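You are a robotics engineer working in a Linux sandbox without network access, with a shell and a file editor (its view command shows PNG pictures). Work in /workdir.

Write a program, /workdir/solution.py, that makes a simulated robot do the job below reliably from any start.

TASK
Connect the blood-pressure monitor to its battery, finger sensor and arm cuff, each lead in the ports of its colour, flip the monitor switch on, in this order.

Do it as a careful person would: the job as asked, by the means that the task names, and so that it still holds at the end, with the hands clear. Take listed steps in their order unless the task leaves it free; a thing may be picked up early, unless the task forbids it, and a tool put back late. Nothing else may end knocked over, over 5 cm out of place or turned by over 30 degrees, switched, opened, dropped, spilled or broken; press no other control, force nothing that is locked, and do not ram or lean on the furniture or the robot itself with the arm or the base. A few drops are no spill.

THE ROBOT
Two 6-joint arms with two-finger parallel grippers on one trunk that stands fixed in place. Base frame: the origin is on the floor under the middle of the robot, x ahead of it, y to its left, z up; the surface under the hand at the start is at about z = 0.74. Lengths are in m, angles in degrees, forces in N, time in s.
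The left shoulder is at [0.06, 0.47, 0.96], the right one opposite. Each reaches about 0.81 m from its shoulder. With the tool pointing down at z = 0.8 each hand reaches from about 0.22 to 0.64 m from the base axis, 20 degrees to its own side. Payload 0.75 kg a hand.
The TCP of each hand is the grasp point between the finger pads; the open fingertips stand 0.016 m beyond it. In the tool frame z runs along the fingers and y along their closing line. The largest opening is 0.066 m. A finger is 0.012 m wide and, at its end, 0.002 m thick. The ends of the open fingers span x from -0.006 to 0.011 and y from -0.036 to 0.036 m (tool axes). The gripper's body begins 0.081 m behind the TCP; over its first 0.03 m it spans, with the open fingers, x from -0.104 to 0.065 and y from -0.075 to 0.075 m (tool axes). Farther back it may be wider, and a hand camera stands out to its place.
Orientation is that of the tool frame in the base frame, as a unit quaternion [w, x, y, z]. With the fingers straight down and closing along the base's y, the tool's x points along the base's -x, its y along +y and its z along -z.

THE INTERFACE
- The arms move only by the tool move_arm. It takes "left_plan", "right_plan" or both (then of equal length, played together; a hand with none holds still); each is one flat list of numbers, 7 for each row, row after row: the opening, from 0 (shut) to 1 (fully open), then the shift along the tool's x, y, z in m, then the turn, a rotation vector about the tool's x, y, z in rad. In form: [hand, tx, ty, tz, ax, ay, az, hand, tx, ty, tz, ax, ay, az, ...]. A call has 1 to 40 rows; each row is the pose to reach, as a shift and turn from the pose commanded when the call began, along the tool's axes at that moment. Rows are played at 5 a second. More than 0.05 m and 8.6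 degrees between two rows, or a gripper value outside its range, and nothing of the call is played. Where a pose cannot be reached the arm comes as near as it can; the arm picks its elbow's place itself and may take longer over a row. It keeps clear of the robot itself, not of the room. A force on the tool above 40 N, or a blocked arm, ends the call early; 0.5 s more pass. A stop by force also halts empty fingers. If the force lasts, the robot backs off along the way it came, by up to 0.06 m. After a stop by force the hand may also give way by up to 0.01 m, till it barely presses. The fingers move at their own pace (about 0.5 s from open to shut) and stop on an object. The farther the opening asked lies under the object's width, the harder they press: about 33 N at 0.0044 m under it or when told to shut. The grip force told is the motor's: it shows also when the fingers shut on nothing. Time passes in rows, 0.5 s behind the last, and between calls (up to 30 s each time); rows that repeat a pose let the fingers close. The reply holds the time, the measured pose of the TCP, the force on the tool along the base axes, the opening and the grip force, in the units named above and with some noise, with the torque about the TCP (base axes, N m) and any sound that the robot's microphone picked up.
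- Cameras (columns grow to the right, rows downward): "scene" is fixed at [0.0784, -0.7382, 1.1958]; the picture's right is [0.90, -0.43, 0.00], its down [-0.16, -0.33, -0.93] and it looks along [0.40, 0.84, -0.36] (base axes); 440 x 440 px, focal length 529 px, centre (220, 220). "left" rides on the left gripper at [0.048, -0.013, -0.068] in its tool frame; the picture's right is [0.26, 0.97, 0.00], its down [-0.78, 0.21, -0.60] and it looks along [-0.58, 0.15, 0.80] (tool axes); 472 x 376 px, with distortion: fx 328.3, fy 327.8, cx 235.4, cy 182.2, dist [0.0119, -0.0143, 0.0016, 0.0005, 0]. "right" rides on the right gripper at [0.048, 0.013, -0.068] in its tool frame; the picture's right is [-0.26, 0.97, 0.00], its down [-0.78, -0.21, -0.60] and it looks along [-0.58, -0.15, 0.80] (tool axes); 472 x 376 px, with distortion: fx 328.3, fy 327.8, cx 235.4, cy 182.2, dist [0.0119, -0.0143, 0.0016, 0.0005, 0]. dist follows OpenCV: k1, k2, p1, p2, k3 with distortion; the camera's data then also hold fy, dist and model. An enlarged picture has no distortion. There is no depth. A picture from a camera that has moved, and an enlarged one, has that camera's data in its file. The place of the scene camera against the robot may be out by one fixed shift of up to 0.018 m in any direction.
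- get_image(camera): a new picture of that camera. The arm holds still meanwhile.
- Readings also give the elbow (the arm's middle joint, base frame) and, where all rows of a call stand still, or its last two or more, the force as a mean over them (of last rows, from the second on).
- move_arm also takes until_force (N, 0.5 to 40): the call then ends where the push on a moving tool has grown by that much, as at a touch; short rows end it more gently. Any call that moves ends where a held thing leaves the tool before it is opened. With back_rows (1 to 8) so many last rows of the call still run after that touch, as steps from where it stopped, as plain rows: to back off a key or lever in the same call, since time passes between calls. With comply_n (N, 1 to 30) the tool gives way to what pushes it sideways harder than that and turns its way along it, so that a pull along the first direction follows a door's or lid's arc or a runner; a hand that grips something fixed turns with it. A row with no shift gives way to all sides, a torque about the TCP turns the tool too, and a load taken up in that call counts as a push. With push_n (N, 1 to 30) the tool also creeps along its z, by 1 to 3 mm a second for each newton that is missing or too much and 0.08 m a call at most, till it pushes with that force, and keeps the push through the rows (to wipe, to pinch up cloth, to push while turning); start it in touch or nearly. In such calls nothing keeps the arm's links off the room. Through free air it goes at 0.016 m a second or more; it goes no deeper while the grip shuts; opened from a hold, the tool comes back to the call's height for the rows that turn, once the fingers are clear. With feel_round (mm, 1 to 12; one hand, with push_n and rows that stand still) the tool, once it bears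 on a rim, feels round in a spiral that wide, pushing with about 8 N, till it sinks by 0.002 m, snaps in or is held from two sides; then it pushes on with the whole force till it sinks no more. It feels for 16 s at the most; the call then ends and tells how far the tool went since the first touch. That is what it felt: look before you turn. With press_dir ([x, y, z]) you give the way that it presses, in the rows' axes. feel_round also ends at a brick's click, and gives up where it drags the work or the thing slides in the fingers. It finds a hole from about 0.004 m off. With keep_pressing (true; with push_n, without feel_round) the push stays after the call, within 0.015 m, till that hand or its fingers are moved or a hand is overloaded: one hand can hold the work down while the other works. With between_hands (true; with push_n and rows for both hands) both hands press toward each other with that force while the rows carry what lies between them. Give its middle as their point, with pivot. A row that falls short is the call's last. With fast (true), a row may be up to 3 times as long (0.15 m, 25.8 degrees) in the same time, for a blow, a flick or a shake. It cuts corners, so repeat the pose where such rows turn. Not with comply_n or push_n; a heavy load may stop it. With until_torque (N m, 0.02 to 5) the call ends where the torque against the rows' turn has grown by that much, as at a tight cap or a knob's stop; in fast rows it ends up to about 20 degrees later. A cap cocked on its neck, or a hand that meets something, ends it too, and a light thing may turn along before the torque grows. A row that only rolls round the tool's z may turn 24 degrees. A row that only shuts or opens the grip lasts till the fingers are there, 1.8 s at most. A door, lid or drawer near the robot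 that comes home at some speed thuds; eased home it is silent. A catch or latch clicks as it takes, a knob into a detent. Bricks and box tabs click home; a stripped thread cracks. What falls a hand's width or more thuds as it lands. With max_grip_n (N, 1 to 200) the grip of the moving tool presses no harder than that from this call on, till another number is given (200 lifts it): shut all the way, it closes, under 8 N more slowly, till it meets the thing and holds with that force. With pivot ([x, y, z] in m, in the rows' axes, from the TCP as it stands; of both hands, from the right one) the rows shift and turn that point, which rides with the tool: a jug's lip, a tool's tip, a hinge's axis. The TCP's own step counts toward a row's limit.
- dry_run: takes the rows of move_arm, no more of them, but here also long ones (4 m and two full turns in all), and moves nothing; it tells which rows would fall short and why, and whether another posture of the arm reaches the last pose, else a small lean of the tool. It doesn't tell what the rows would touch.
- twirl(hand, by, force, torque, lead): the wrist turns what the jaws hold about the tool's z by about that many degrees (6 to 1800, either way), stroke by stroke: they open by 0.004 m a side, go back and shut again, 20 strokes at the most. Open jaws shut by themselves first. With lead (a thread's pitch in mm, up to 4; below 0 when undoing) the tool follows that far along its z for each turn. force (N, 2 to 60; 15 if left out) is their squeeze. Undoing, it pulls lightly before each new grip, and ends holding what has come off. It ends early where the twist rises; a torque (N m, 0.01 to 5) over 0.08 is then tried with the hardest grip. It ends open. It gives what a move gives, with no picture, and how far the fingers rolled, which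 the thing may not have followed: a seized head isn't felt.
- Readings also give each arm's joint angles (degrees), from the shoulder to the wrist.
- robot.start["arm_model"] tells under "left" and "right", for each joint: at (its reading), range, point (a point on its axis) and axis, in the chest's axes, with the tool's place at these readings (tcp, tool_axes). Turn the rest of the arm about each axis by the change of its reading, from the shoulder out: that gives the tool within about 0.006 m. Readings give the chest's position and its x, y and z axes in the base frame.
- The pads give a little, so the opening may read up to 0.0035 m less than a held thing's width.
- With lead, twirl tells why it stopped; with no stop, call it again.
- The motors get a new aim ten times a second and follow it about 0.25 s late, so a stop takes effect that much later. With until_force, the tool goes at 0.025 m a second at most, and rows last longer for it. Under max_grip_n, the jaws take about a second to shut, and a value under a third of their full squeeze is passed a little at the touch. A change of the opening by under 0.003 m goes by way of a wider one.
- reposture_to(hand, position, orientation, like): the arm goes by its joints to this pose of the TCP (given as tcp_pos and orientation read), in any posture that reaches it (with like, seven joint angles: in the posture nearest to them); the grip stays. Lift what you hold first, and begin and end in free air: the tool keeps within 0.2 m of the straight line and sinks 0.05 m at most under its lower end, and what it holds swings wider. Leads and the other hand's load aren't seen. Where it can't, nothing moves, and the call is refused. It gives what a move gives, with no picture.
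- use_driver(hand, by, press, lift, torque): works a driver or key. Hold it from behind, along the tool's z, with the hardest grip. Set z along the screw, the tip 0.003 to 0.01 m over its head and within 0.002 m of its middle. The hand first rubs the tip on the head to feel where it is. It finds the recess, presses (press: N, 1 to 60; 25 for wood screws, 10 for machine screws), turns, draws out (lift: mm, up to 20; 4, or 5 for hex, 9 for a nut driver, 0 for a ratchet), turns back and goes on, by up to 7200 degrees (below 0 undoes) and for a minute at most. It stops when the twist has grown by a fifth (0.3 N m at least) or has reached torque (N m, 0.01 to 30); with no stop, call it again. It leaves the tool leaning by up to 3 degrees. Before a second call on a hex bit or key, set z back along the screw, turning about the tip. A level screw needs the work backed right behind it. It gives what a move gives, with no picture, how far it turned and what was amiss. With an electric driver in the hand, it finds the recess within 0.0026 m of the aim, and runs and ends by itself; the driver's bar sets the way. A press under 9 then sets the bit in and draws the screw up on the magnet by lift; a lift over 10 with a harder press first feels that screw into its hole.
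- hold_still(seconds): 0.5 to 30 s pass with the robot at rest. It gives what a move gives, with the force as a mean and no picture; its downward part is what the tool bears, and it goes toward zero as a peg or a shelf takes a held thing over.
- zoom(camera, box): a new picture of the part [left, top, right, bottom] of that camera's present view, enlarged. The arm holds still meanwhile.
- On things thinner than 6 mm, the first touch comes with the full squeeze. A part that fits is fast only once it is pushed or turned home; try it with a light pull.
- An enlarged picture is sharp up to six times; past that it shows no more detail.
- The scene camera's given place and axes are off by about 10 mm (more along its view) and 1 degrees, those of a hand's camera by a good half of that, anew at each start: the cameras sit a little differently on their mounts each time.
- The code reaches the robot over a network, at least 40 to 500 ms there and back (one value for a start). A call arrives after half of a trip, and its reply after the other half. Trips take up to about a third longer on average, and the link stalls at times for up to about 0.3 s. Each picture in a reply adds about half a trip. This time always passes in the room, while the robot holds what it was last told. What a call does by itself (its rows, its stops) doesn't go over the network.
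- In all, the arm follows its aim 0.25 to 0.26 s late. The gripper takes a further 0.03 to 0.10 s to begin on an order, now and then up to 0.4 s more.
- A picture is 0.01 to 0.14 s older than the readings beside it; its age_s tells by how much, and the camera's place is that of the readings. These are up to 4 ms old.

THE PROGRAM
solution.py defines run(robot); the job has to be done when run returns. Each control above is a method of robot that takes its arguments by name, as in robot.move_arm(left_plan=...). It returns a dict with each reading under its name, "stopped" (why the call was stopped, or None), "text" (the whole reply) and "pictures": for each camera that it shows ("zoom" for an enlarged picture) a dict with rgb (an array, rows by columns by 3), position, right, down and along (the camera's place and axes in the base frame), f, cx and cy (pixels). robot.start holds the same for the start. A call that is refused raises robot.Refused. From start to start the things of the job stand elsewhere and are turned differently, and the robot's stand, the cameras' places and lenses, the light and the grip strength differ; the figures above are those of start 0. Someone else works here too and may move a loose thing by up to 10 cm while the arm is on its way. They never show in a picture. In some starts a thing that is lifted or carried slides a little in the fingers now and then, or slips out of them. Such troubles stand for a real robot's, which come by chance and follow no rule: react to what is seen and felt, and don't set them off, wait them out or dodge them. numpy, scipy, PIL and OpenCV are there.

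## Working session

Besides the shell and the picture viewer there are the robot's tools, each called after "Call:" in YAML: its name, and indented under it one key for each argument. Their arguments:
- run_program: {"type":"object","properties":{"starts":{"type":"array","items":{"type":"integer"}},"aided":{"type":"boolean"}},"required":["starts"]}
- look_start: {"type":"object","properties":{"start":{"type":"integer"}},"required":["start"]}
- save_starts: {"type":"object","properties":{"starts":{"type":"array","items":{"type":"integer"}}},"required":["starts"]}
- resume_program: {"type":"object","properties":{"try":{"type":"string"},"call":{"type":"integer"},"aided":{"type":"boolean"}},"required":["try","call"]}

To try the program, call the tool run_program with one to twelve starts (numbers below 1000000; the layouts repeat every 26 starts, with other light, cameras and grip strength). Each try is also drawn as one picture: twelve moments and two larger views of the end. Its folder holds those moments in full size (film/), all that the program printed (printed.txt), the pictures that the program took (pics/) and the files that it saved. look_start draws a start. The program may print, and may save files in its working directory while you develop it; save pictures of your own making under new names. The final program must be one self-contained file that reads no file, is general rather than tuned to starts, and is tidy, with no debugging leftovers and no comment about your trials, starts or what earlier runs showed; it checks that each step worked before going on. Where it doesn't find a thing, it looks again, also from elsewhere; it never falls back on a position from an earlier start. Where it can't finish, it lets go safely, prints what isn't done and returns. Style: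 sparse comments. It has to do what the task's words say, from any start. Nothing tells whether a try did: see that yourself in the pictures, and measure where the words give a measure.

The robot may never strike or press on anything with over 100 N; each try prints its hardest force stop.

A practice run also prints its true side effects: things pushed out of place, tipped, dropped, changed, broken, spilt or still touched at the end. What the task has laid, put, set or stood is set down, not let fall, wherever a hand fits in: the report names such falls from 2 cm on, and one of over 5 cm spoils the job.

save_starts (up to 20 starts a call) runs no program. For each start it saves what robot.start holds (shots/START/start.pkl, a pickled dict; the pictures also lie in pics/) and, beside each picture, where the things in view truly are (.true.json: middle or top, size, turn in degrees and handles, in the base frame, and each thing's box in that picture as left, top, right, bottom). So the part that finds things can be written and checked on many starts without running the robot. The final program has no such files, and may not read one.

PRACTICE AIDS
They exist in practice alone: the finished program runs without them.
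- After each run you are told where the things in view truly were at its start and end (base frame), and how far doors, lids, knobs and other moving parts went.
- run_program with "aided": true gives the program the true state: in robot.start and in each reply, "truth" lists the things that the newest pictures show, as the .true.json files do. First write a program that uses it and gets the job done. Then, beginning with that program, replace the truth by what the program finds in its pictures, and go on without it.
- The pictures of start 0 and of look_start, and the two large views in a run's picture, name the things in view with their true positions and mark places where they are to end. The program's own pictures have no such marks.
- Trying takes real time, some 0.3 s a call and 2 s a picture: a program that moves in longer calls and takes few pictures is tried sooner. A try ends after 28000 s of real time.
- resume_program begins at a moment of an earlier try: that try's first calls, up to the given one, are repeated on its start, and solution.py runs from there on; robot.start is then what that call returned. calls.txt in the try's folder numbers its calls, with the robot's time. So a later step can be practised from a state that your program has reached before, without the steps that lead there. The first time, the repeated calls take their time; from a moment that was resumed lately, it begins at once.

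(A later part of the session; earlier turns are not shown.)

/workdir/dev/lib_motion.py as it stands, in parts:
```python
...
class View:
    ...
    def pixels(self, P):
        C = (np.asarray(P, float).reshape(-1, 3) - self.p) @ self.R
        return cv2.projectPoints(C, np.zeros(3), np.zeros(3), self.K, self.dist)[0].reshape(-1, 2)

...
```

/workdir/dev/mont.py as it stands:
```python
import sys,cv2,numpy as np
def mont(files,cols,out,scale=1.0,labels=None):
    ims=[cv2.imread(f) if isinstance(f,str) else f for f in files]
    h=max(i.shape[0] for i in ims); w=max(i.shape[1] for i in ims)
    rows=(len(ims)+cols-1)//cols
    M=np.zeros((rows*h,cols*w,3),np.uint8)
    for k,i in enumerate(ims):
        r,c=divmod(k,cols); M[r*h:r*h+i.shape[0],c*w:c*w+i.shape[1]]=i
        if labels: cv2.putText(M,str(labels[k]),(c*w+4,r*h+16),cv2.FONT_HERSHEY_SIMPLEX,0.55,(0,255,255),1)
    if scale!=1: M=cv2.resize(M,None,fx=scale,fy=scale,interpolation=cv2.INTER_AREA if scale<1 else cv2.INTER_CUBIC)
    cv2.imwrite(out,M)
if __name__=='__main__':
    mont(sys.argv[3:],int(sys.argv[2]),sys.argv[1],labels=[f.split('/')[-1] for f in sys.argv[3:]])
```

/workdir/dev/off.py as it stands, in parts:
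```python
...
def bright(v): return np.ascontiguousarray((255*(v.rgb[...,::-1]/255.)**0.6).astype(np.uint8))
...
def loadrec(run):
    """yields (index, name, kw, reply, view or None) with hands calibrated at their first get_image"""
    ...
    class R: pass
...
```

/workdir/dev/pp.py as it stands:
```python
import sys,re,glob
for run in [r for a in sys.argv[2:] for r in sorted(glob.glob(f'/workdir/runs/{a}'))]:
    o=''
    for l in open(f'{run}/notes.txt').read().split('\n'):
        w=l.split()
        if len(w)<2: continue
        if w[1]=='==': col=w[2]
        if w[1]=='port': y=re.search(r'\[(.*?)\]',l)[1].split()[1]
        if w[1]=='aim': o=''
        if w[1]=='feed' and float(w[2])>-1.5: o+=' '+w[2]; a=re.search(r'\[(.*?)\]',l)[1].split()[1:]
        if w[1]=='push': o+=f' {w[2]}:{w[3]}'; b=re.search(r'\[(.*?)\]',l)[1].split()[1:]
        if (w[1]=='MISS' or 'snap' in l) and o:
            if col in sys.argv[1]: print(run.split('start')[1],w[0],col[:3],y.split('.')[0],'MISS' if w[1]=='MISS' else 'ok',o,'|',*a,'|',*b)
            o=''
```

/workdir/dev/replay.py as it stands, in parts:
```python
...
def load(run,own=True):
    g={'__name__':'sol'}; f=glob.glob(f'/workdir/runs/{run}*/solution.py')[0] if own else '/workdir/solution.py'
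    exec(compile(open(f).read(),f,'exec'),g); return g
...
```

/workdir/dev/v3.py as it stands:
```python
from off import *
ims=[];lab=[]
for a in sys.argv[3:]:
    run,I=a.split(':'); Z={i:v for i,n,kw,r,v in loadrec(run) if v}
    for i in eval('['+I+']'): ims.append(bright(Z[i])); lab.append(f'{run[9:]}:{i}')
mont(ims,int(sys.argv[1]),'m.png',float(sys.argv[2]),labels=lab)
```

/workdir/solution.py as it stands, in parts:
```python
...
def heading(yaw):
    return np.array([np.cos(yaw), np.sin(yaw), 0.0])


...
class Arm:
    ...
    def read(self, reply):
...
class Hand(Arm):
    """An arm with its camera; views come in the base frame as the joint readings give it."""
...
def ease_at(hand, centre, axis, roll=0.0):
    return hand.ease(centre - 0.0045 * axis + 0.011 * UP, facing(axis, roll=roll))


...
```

View /workdir/dev/m.png

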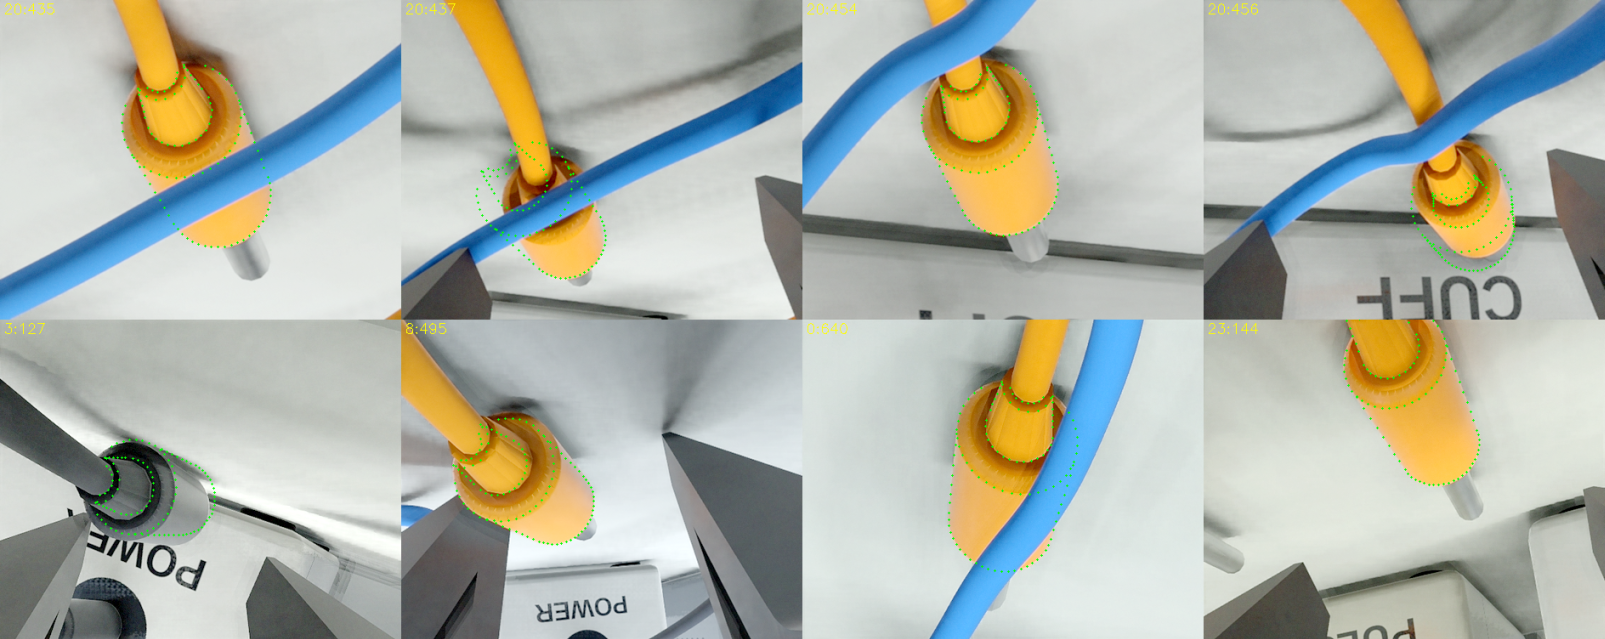

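```bash
cd /workdir; for r in 0 3 8 20 23; do echo $r; grep -E "loose (blue|orange|black)" runs/016_start$r/notes.txt | head -12 | cut -c1-110; done
```

```text
0
 15 loose black 0.17 ([353, 214, 747], 37) ([389, 166, 747], 36)
 17 loose orange 0.09 ([474, 120, 747], -16) ([454, 61, 747], -17)
 42 loose orange 0.12 ([388, 117, 747], 0) ([443, 64, 747], -4)
 65 loose orange 0.06 ([388, 117, 747], 0) ([395, 57, 747], 7)
 67 loose black 0.19 ([348, 211, 747], 35) ([389, 166, 747], 36)
130 loose black 0.21 ([359, 231, 747], 29)
189 loose orange 0.09 ([451, 125, 747], 14) ([395, 57, 747], 6)
192 loose blue -0.24 ([453, -205, 747], 6) ([459, -268, 747], 6)
258 loose blue -0.27 ([452, -260, 747], -48)
401 loose blue -0.26 ([451, -258, 747], -52)
488 loose blue -0.26 ([452, -258, 747], -53)
561 loose orange 0.09 ([450, 125, 747], 12) ([394, 56, 747], 7)
3
 14 loose black 0.14 ([488, 168, 747], -8) ([484, 110, 747], -8)
 50 loose black 0.17 ([490, 170, 747], -8) ([481, 109, 747], -10)
110 loose black 0.17 ([489, 171, 747], -12)
134 loose black 0.17 ([490, 171, 747], -13)
167 loose black 0.17 ([490, 168, 747], -15)
197 loose black 0.17 ([492, 168, 747], -15)
227 loose black 0.17 ([501, 180, 747], -8)
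289 loose orange -0.09 ([469, -56, 747], 3) ([469, -119, 747], 4)
315 loose orange -0.09 ([466, -52, 747], 3) ([470, -119, 747], 5)
344 loose orange 0.08 ([424, 112, 747], 36)
346 loose orange 0.13 ([417, 115, 747], 35)
348 loose orange 0.03 ([428, 113, 747], 38)
8
 13 loose black 0.27 ([445, 302, 747], 3) ([447, 241, 747], 2)
 79 loose black 0.24 ([451, 241, 747], 9)
144 loose orange 0.08 ([399, 110, 747], 27) ([428, 54, 747], 22)
168 loose orange 0.12 ([369, 117, 747], 22) ([423, 53, 747], 22)
171 loose blue -0.16 ([445, -150, 747], -18) ([427, -211, 747], -18)
235 loose blue -0.21 ([429, -207, 747], -37)
262 loose blue -0.21 ([432, -205, 747], -38)
359 loose orange 0.09 ([370, 119, 747], 23) ([422, 57, 747], 8)
463 loose orange 0.12 ([347, 47, 747], 37)
465 loose orange 0.17 ([344, 45, 747], 32)
467 loose orange 0.07 ([350, 48, 747], 40) ([359, -97, 747], 15)
481 loose orange -0.1 ([338, 18, 747], 38) ([338, -128, 747], 13)
20
 14 loose black 0.2 ([396, 198, 747], 12) ([408, 139, 747], 12)
 72 loose black 0.2 ([401, 203, 747], 8)
 99 loose black 0.2 ([406, 205, 747], 10)
158 loose orange -0.02 ([387, 4, 747], 26) ([412, -49, 747], 22)
184 loose orange 0.07 ([401, 76, 747], 33) ([438, -47, 747], 27)
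208 loose orange 0.03 ([404, 79, 747], 35) ([418, 32, 747], 34)
210 loose blue -0.27 ([401, -225, 747], -7) ([393, -288, 747], -8)
275 loose blue -0.29 ([391, -282, 747], -59)
340 loose orange 0.06 ([403, 77, 747], 35) ([416, 30, 747], 34)
405 loose orange 0.03 ([420, 28, 747], 48)
427 loose orange 0.03 ([421, 28, 747], 48)
446 loose orange 0.03 ([477, 29, 747], 28)
23
 15 loose black 0.19 ([409, 214, 747], -3) ([407, 155, 747], -4)
 75 loose black 0.21 ([419, 218, 747], -5)
137 loose orange -0.09 ([456, -63, 747], -12) ([443, -123, 747], -13)
148 loose orange -0.09 ([455, -62, 747], -11) ([443, -123, 747], -12)
157 loose orange -0.09 ([455, -62, 747], -12) ([442, -123, 747], -12)
166 loose orange -0.09 ([455, -62, 747], -12) ([443, -123, 747], -13)
190 loose orange 0.09 ([390, 123, 747], 35)
192 loose orange 0.14 ([388, 122, 747], 34)
194 loose orange 0.04 ([390, 124, 747], 36)
197 loose blue -0.2 ([390, -175, 747], 23) ([416, -231, 747], 22)
263 loose blue -0.23 ([421, -227, 747], -45)
351 loose blue -0.22 ([422, -223, 747], -48)
```

```bash
cd /workdir/dev; grep -E "loose orange" ../runs/016_start23/notes.txt | tail -2| cut -c1-100;  grep -E "loose (orange|blue)" ../runs/016_start3/notes.txt | tail -5| cut -c1-100; python3 v3.py 4 0.85 016_start0:192,258,561 016_start8:359 016_start20:210,275,340,405 016_start23:197,263,462,544
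```

```text
538 loose orange 0.08
541 loose orange -0.08 ([444, -124, 747], -22)
350 loose blue -0.3 ([454, -269, 747], -34) ([421, -322, 747], -34)
417 loose blue -0.3 ([404, -307, 747], -54)
489 loose orange 0.11 ([406, 105, 747], 19) ([464, 85, 747], 14)
514 loose orange 0.04 ([414, 106, 747], 21) ([427, 39, 747], 23)
586 loose orange 0.04 ([430, 38, 747], 25)Traceback (most recent call last):
  File "/workdir/dev/v3.py", line 5, in <module>
    for i in eval('['+I+']'): ims.append(bright(Z[i])); lab.append(f'{run[9:]}:{i}')
                                                ~^^^
KeyError: 544
```

View /workdir/dev/m.png

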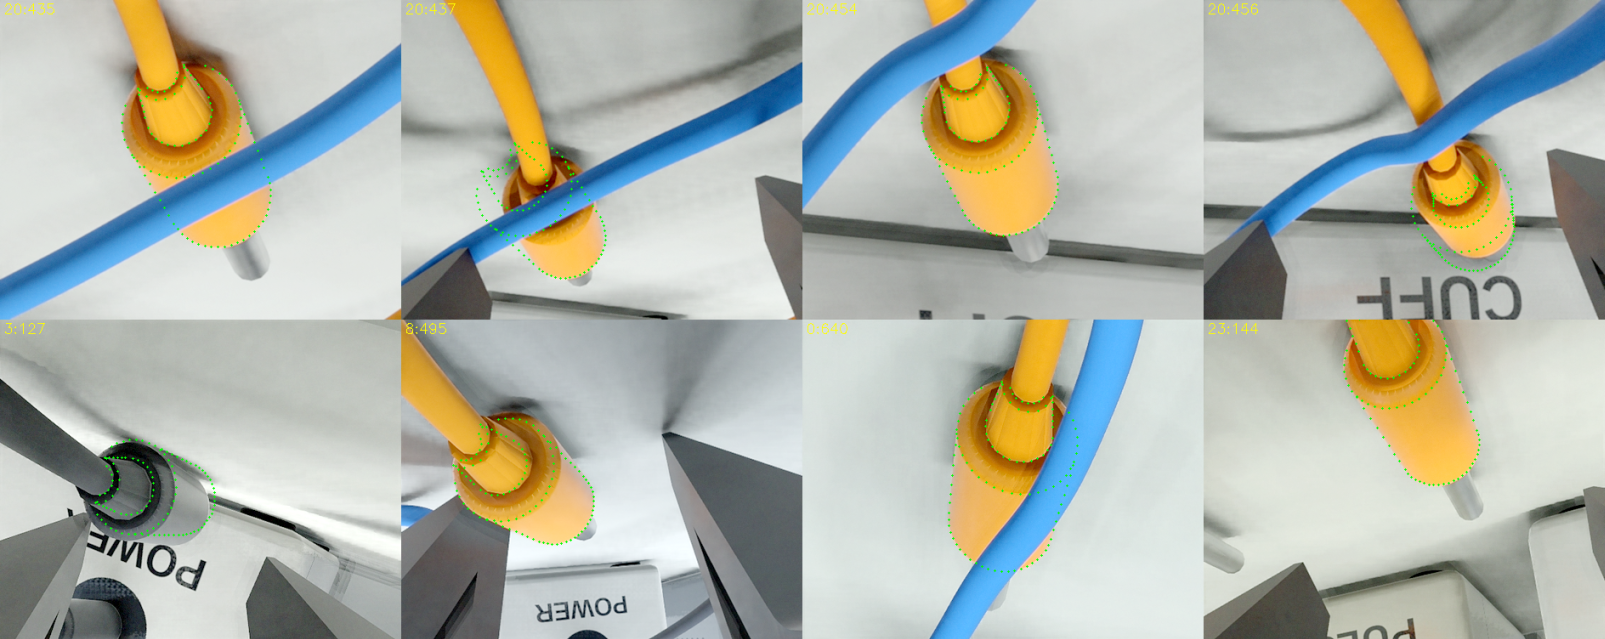

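```bash
cd /workdir/dev; cat > top.py <<'E'
"""top-down maps of lookout views: top.py cols RUN:calls ... ('all' = every look of a 'loose' note)"""
from off import *
import re
ims=[];lab=[]
X,Y=np.meshgrid(np.arange(0.58,0.14,-0.0015),np.arange(0.40,-0.42,-0.0015),indexing='ij')
P=np.stack([X,Y,0*X+0.745],-1)
for a in sys.argv[2:]:
    run,I=a.split(':'); Z={i:v for i,n,kw,r,v in loadrec(run) if v}
    if I=='all': I=','.join(l.split()[0] for l in open(f'/workdir/runs/{run}/notes.txt') if ' loose ' in l)
    for i in eval('['+I+']'):
        v=Z[max(k for k in Z if k<=i)]; uv=v.pixels(P).reshape(*X.shape,2).astype(np.float32); uv[((P-v.p)@v.R[:,2]<0.05)]=-9
        C=(P-v.p)@v.R; uv[np.hypot(C[...,0],C[...,1])>1.1*C[...,2]]=-9
        im=cv2.remap(bright(v),uv[...,0],uv[...,1],cv2.INTER_LINEAR)
        for x in(0.2,0.3,0.4,0.5):
            for y in np.arange(-0.4,0.41,0.1): cv2.drawMarker(im,(int((0.4-y)/0.0015),int((0.58-x)/0.0015)),(0,0,255) if abs(y)<0.01 else (0,160,0),0,5)
        ims.append(im); lab.append(f'{run[9:]}:{i}')
mont(ims,int(sys.argv[1]),'m.png',labels=lab)
E
python3 top.py 3 016_start0:192,258,561 016_start20:210,275,340 016_start23:197,263,541 016_start8:171,235,359 016_start3:350,417,586
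```

```text
(no output)
```

View /workdir/dev/m.png

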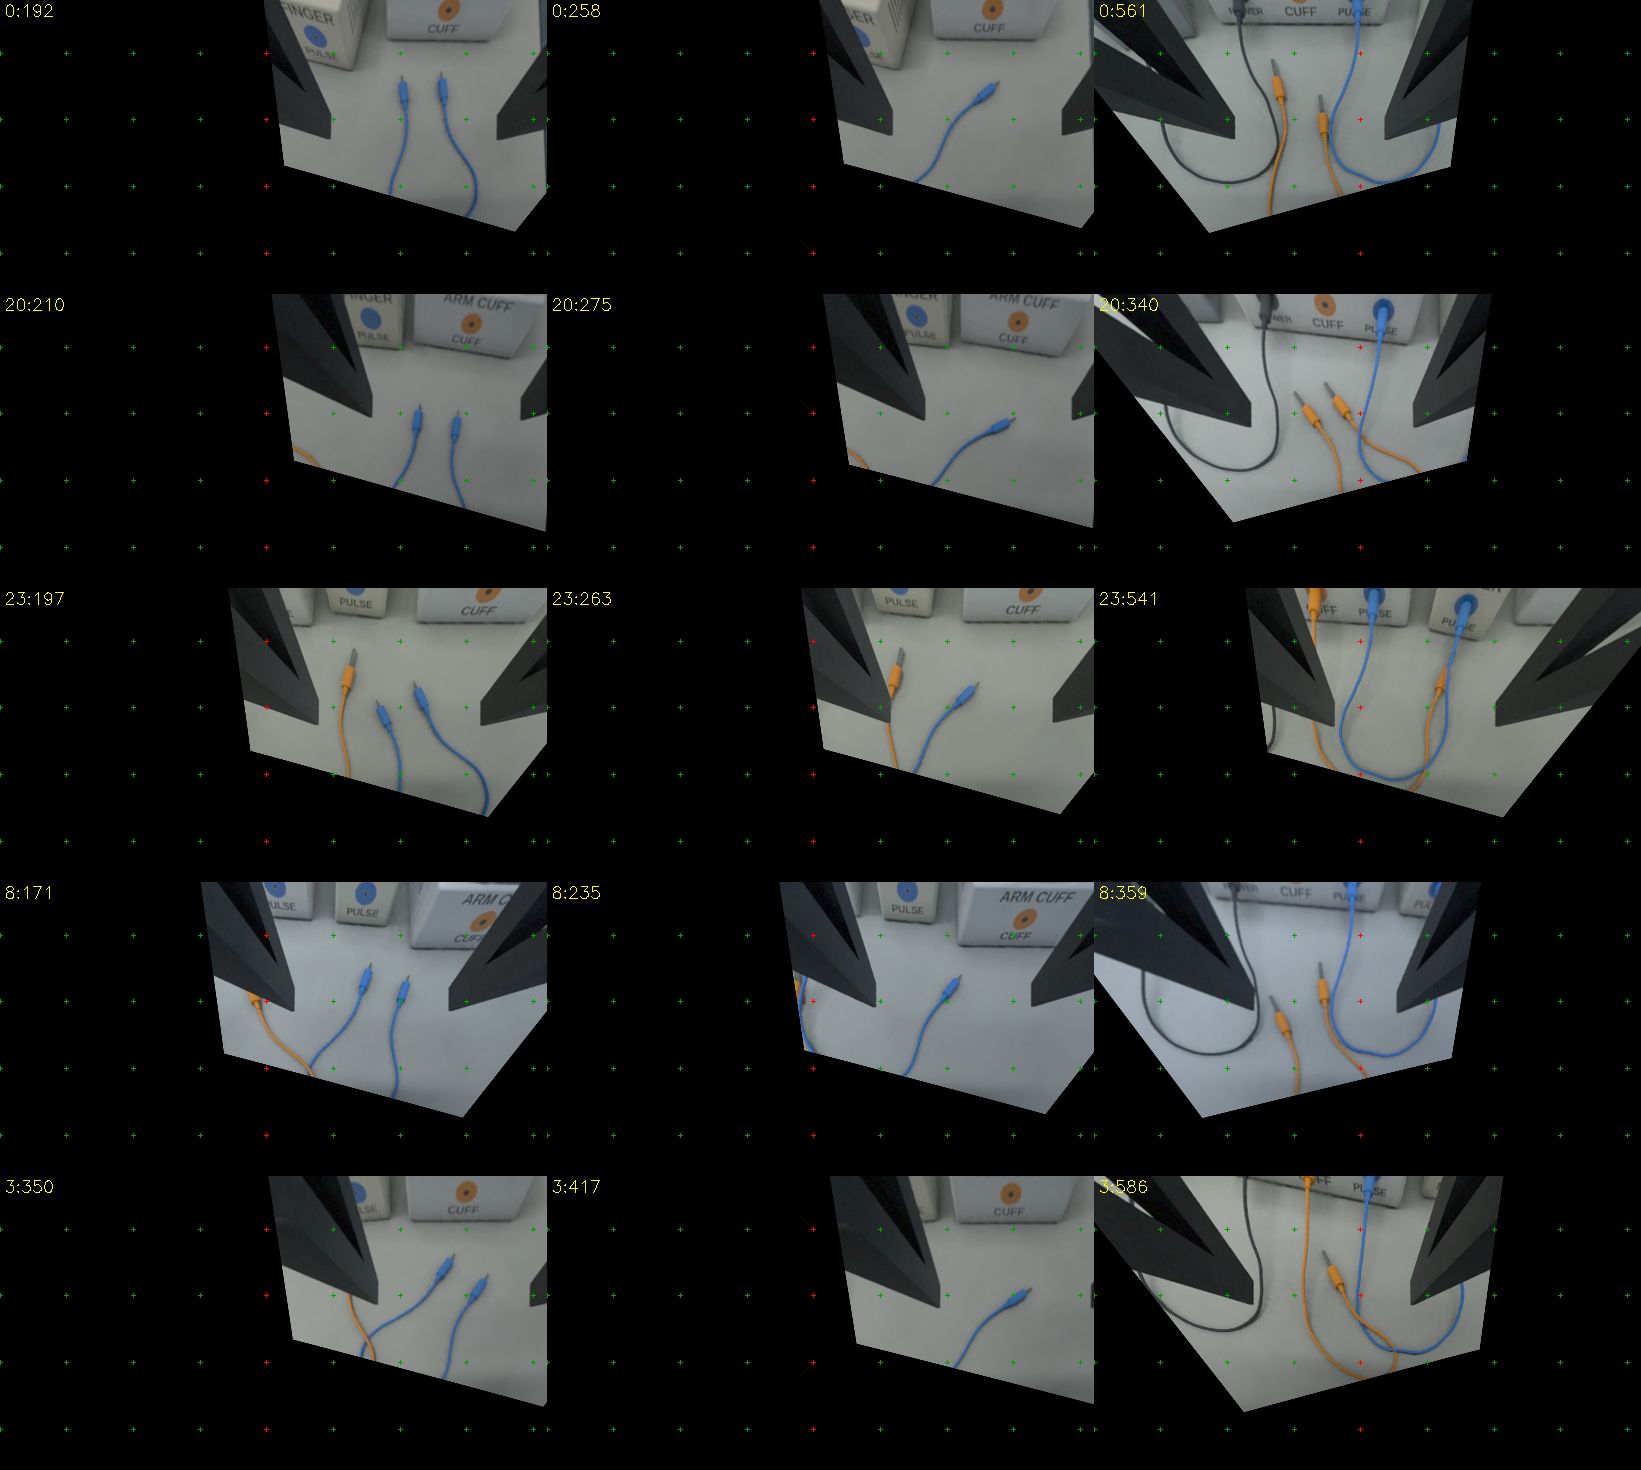

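```bash
cd /workdir/dev; cat s2.py hook.sh; cat > r4.py <<'E'
import pickle,numpy as np
g={}; exec(open('/workdir/solution.py').read(),g); globals().update(g)
class R: pass
rb=R(); rb.start=pickle.load(open('/workdir/shots/0/start.pkl','rb'))
h=Hand(rb,'right')
for x in(0.34,0.37,0.40,0.43,0.46):
    print('x',x,'   y=',*[f'{y:5.2f}' for y in np.arange(-0.12,0.13,0.03)])
    for yaw in(-45,-30,-15,0,15,30,45):
        print('   yaw',f'{yaw:4d}',*[f'{ease_at(h,np.array([x,y,0.747]),heading(np.radians(yaw))):5.2f}' for y in np.arange(-0.12,0.13,0.03)])
E
python3 r4.py
```

```text
def HOOK(n):
    plug, port, way = n['Plug'], n['Port'], n['way']; hand = plug.hand; R = hand.R; a = port.axis
    def sensor():
        hand.look(); return [(t['centre'], t['yaw'], t['tilt']) for t in REC.truth if t['name'] in ('finger sensor', 'blue plug') and t['centre'][1] < -0.06]
    def show(tag):
        d, s = plug.offset(port); print(tag, round(d * 1e3, 1), s * 1e3, hand.force, hand.heard); return d
    print(sensor()); d = show('start'); p0 = hand.p.copy()
    V = VARIANT
    if V[0] == 'down':
        for f in (5, 7, 9, 11, 13, 15, 17, 19):
            for k in range(2):
                hand.lean(p0 + ((hand.p - p0) @ a + 0.001) * a, R, way, f * a - V[1] * UP); e = show(f)
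                if 'snap' in hand.heard or e > 0.024: break
            if 'snap' in hand.heard or e > 0.024: break
    if V[0] == 'brisk':
        hand.relax(); hand.move(hand.p - V[1] * a, step=0.003, touching=True); show('back')
        q = hand.kin.inverse(p0 + V[2] * a, R, hand.q)[0]
        qc = q + hand.lead(way) + hand.kin.forward(q)[2][:3].T @ (V[3] * a) / hand.STIFFNESS
        hand.play([qc]); show('push')
    if V[0] == 'roll':
        for k, f in enumerate((4, 4, 6, 6, 6, 6, 8, 8, 8, 8, 10, 10)):
            Q = rot(a * V[1] * (-1) ** k); c = p0 + R @ plug.centre + ((hand.p + hand.R @ plug.centre - p0 - R @ plug.centre) @ a + 0.001) * a
            q = hand.kin.inverse(c - Q @ R @ plug.centre, Q @ R, hand.q)[0]
            hand.lean(c - Q @ R @ plug.centre, Q @ R, np.sign(q - hand.q), f * a); e = show(f)
            if 'snap' in hand.heard or e > 0.024: break
    if V[0] == 'servo':
        side = across(a)[0]; Q = rot(side * V[2]); mouth = plug.tip() - 0.005 * held_axis(plug.tilt)
        F = 4 * a; R2 = Q @ R
        way = way.copy()
        if V[2]:
            dq = hand.kin.inverse(p0 + R @ mouth - R2 @ mouth, R2, hand.q)[0] - hand.q; way[3:] = np.sign(dq[3:])
        for k in range(22):
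            off = hand.p + hand.R @ mouth - port.centre; off = off - (off @ a) * a + V[1] * UP
            F = F - np.clip(1200 * off, -1.5, 1.5) + (k > 2) * 1.0 * a
            hand.lean(hand.p + hand.R @ mouth - R2 @ mouth + 0.0005 * a, R2, way, F); e = show(f'{F @ a:.0f} {F @ side:.1f} {F[2]:.1f} {np.degrees(rotvec(hand.R @ R.T) @ side):.1f}')
            if 'snap' in hand.heard or e > 0.024: break
    hand.relax(); show('relax'); print(sensor())
# usage: hook.sh RUN N hookfile   (old run's own code + fresh rec.py + hook)
cd /workdir; sed '/^# ---- dev only ----/,$d' runs/$1/solution.py > solution.py; cat dev/rec.py dev/$3 >> solution.py; echo "REPLAY=('$1',$2)" >> solution.py; python3 -m py_compile solution.py
x 0.34    y= -0.12 -0.09 -0.06 -0.03  0.00  0.03  0.06  0.09  0.12
   yaw  -45  1.45  1.29  1.09  0.00  0.00  0.00  0.00  0.00  0.00
   yaw  -30  1.64  1.50  1.33  1.15  0.91  0.00  0.00  0.00  0.00
   yaw  -15  1.82  1.69  1.55  1.39  1.21  0.99  0.00  0.00  0.00
   yaw    0  1.98  1.86  1.73  1.59  1.44  1.27  1.06  0.00  0.00
   yaw   15  2.12  2.00  1.89  1.76  1.62  1.47  1.30  1.11  0.00
   yaw   30  2.21  2.11  2.00  1.88  1.76  1.62  1.47  1.31  1.12
   yaw   45  2.26  2.17  2.07  1.96  1.84  1.72  1.58  1.43  1.26
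x 0.37    y= -0.12 -0.09 -0.06 -0.03  0.00  0.03  0.06  0.09  0.12
   yaw  -45  1.39  1.21  1.01  0.00  0.00  0.00  0.00  0.00  0.00
   yaw  -30  1.59  1.44  1.27  1.08  0.00  0.00  0.00  0.00  0.00
   yaw  -15  1.77  1.64  1.49  1.33  1.15  0.92  0.00  0.00  0.00
   yaw    0  1.93  1.81  1.68  1.54  1.39  1.21  0.99  0.00  0.00
   yaw   15  2.06  1.95  1.84  1.71  1.57  1.42  1.25  1.04  0.00
   yaw   30  2.15  2.05  1.94  1.83  1.70  1.57  1.42  1.25  1.04
   yaw   45  2.19  2.10  2.00  1.89  1.78  1.65  1.52  1.36  1.19
x 0.4    y= -0.12 -0.09 -0.06 -0.03  0.00  0.03  0.06  0.09  0.12
   yaw  -45  1.31  1.13  0.90  0.00  0.00  0.00  0.00  0.00  0.00
   yaw  -30  1.52  1.37  1.20  0.99  0.00  0.00  0.00  0.00  0.00
   yaw  -15  1.71  1.58  1.43  1.27  1.07  0.00  0.00  0.00  0.00
   yaw    0  1.87  1.75  1.62  1.48  1.32  1.14  0.91  0.00  0.00
   yaw   15  2.00  1.89  1.77  1.65  1.51  1.35  1.18  0.96  0.00
   yaw   30  2.08  1.98  1.88  1.76  1.64  1.50  1.35  1.17  0.95
   yaw   45  2.11  2.02  1.93  1.82  1.71  1.58  1.44  1.28  1.10
x 0.43    y= -0.12 -0.09 -0.06 -0.03  0.00  0.03  0.06  0.09  0.12
   yaw  -45  1.21  1.02  0.00  0.00  0.00  0.00  0.00  0.00  0.00
   yaw  -30  1.44  1.29  1.10  0.88  0.00  0.00  0.00  0.00  0.00
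   yaw  -15  1.64  1.51  1.36  1.18  0.98  0.00  0.00  0.00  0.00
   yaw    0  1.80  1.69  1.55  1.41  1.25  1.05  0.00  0.00  0.00
   yaw   15  1.93  1.82  1.70  1.58  1.44  1.28  1.09  0.00  0.00
   yaw   30  2.01  1.91  1.80  1.69  1.56  1.42  1.26  1.08  0.00
   yaw   45  2.03  1.94  1.84  1.74  1.62  1.50  1.35  1.19  0.99
x 0.46    y= -0.12 -0.09 -0.06 -0.03  0.00  0.03  0.06  0.09  0.12
   yaw  -45  1.10  0.88  0.00  0.00  0.00  0.00  0.00  0.00  0.00
   yaw  -30  1.35  1.19  0.99  0.00  0.00  0.00  0.00  0.00  0.00
   yaw  -15  1.56  1.42  1.27  1.09  0.00  0.00  0.00  0.00  0.00
   yaw    0  1.73  1.61  1.47  1.33  1.15  0.94  0.00  0.00  0.00
   yaw   15  1.85  1.74  1.62  1.50  1.35  1.18  0.98  0.00  0.00
   yaw   30  1.92  1.82  1.72  1.60  1.47  1.33  1.16  0.96  0.00
   yaw   45  1.93  1.85  1.75  1.65  1.53  1.40  1.25  1.07  0.00
```

```bash
cd /workdir/dev; cat > q1.py <<'E'
import re,glob,numpy as np,pickle
np.set_printoptions(precision=0,suppress=True,linewidth=200)
for r in sorted(glob.glob('/workdir/runs/016_*')):
    L=open(r+'/notes.txt').read().split('\n'); log=pickle.load(open(r+'/rec.pkl','rb'))['log']; a=[];b=[];c=[];S=[]
    for l in L:
        w=l.split()
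        if len(w)<3: continue
        P=[np.array(eval(m)) for m in re.findall(r'\[-?\d+, -?\d+, -?\d+\]',l)]
        T=[np.array(t['centre'])*1e3 for t in log[int(w[0])-1][2].get('truth',[]) if 'plug' in t['name']]
        if w[1] in('black','blue','orange'): S+=P
        if w[1] in('loose','plugs') and P and T:
            d=min((P[0]-t for t in T),key=np.linalg.norm); (a if w[1]=='loose' else b).append(f"{log[int(w[0])-1][1]['camera'][0]}{d[1]:.0f}")
        if w[1]=='port':
            p=np.array([float(x) for x in re.findall(r'\[(.*?)\]',l)[0].split()]); c.append(f"{min((s-p for s in S),key=np.linalg.norm)[1]:.0f}")
    print(r[-8:],'\n look-true',*a[:14],'\n close-true',*b[:14],'\n survey-measured',*c)
E
python3 q1.py; python3 pp.py blue "016_*" | cut -c1-260
```

```text
6_start0 
 look-true l13 l21 l14 l15 l12 l13 l15 r15 r14 r15 r14 l16 l16 l20 
 close-true l-8 l-9 l-9 l-5 l-7 r-13 r-18 r-15 r-18 r-15 r-18 r-15 l-10 l-9 
 survey-measured 22 23 24 25 25 26 25 25 49 23 23 26 26
_start11 
 look-true l-7 l-6 l-6 l-11 l-6 l-6 l-5 l-6 l-5 
 close-true l14 l13 l13 l15 l12 l0 
 survey-measured -22 -19 -18 -18 -18 -18 -18 -18 -18
_start20 
 look-true l-9 l-9 l-9 r-17 l-13 l-10 r-3 r-3 l-12 l-15 l-15 l-15 l-14 
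 close-true l1 l0 l1 r-33 r-21 r-23 r-35 r-29 r-24 l-4 r-15 r-40 r-19 r-22 
 survey-measured -16 -14 -14 6 2 9 -13 6 -6 -1 -0 -1
_start23 
 look-true l9 l10 r-17 r-16 r-16 r-16 l5 l4 l6 r-16 r-16 r-17 l4 l4 
 close-true l-11 l-11 r3 r4 r3 r3 r12 r1 r-1 l-9 r7 
 survey-measured 17 20 2 -33 -32 -30 -29 18 -34 -34
6_start3 
 look-true l-2 l0 l1 l-1 l-1 l-1 l-2 r-23 r-21 l2 l5 l3 r-21 r-21 
 close-true l-20 l-21 l-20 l-22 l-20 l-21 l-22 l-20 l-21 l-21 r19 r22 r21 r23 
 survey-measured 13 14 16 17 19 19 19 19 -32 -31 -34 -35 14 7 -39 -42
6_start8 
 look-true l25 l24 l25 l24 r-12 r-9 r-11 l26 l20 l18 l21 r-9 r-7 r1 
 close-true l-22 l-23 l-27 l-26 l24 l28 r-7 r-4 r-5 r1 l-26 r-5 r-4 r1 
 survey-measured 45 48 -22 -22 -14 -9 -10 -10 -28 -28 24 24 -6
0 251 blu -17 ok  -0.8 -0.3 1.3 1.5 1.7 2.4 2.6 3.4 4.0 4.2 4.4 2:4.9 5:5.7 8:7.6 8:9.3 8:9.9 11:10.2 14:11.7 14:13.8 | -0. -0.1 | -0.3 -0.4
0 315 blu -118 MISS  -1.3 -0.6 -0.5 -0.3 -0.2 2:0.6 5:2.5 5:3.9 5:4.4 8:6.8 8:7.0 11:7.8 14:10.7 14:21.2 14:30.2 | 0.2 -0.3 | -3.3 -2.7
0 352 blu -118 MISS  -1.1 -0.8 -0.7 0.1 0.3 0.6 0.8 2:1.5 5:3.1 5:4.4 5:5.5 5:5.7 8:6.5 11:12.5 11:19.3 11:25.6 | 0.6 -0.4 | -2.3 -0.1
0 388 blu -118 MISS  -1.2 -1.0 -0.9 -0.6 -0.5 2:1.3 2:1.6 5:3.7 5:4.1 8:5.3 8:7.7 8:12.0 8:16.0 8:21.0 8:25.6 | 0.9 0.3 | 6.1 0.2
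0 462 blu -141 MISS  -0.8 0.0 0.7 1.2 1.6 2.1 2.4 2.9 3.2 3.6 3.9 2:4.0 5:5.0 8:7.8 8:9.9 8:11.2 8:12.0 11:15.1 11:21.0 11:21.4 14:22.7 | 0.3 -0.1 | -5.5 -0.4
0 553 blu -146 ok  -1.0 0.2 0.7 0.8 1.0 1.4 1.6 1.8 2:3.0 2:4.3 2:6.3 2:7.6 2:7.9 5:8.5 8:10.3 8:12.3 8:15.3 8:18.4 8:21.5 8:24.8 | 0.5 -0.5 | 2.9 -0.6
20 268 blu -31 ok  -1.4 -1.4 -0.8 0.0 1.0 1.3 1.7 2.1 2.4 2.8 2.9 2:4.2 2:5.7 2:6.4 5:7.4 8:8.5 8:9.4 11:12.0 | 0.8 0. | 2.3 0.6
20 332 blu -170 ok  -0.5 -0.2 0.5 0.7 1.1 2.0 2.2 2.7 3.1 3.5 4.3 4.4 2:5.8 2:7.2 2:7.5 5:7.9 8:8.6 11:9.9 11:12.2 11:14.1 | 0.9 -0.4 | 2.7 -0.1
23 256 blu 3 ok  -1.1 -0.0 0.5 1.5 2.1 3.0 3.2 3.5 4.3 4.5 5.2 2:8.1 2:9.2 2:9.3 5:10.1 8:10.6 11:12.3 11:15.0 | 0.6 -0.4 | 1. -1.
23 325 blu -105 MISS  -0.7 -0.3 0.8 2.0 2.5 2.6 2.8 3.8 3.9 4.3 4.4 2:5.2 5:6.8 5:8.7 5:9.6 8:10.9 8:11.3 11:11.6 14:21.9 14:23.6 | 0.1 -0.2 | -7.8 -1.5
23 415 blu -110 MISS  0.2 0.9 1.3 1.9 2.5 3.7 4.0 4.5 2:7.7 2:9.1 2:9.3 5:9.5 8:10.7 8:13.8 8:19.2 8:23.6 | 0.3 -0.4 | 1.3 -1.3
23 450 blu -110 ok  -1.3 -0.4 0.6 0.8 0.9 1.1 2:4.5 2:7.7 2:9.2 2:9.7 5:10.2 8:11.6 8:16.0 8:20.3 | 1.1 0.6 | 3.6 -1.4
3 410 blu 14 ok  -0.8 -0.6 -0.3 0.6 0.6 0.7 0.9 2:3.6 2:6.8 2:8.5 2:8.5 5:8.9 8:9.4 11:11.9 | 1. -0.1 | 0.7 0.9
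3 481 blu -102 ok  -1.1 0.1 0.7 1.4 2.5 3.3 3.5 4.4 5.5 2:7.4 2:8.7 2:9.3 5:10.2 8:11.1 11:12.3 11:14.6 11:16.6 | -0.5 -0.5 | -0.3 -0.
8 228 blu -7 ok  -0.3 0.2 1.3 1.4 1.5 1.5 1.6 2:1.6 5:1.9 8:4.4 8:6.5 8:8.3 8:9.4 8:9.8 11:10.4 14:11.3 17:13.3 17:15.8 | 0.7 -0.4 | -0.7 0.2
8 315 blu -128 MISS  -1.2 -1.0 0.3 2.2 2.2 2.1 2.2 2:2.7 5:2.9 8:3.0 | -0.4 -1.2 | 0.1 -1.4
8 351 blu -128 ok  -0.6 -0.4 0.3 1.8 1.7 2.9 3.7 4.7 2:6.0 2:7.3 2:7.6 5:9.2 5:9.7 8:10.3 11:12.5 11:15.6 | -0.3 -0.1 | 0.3 -0.1
```

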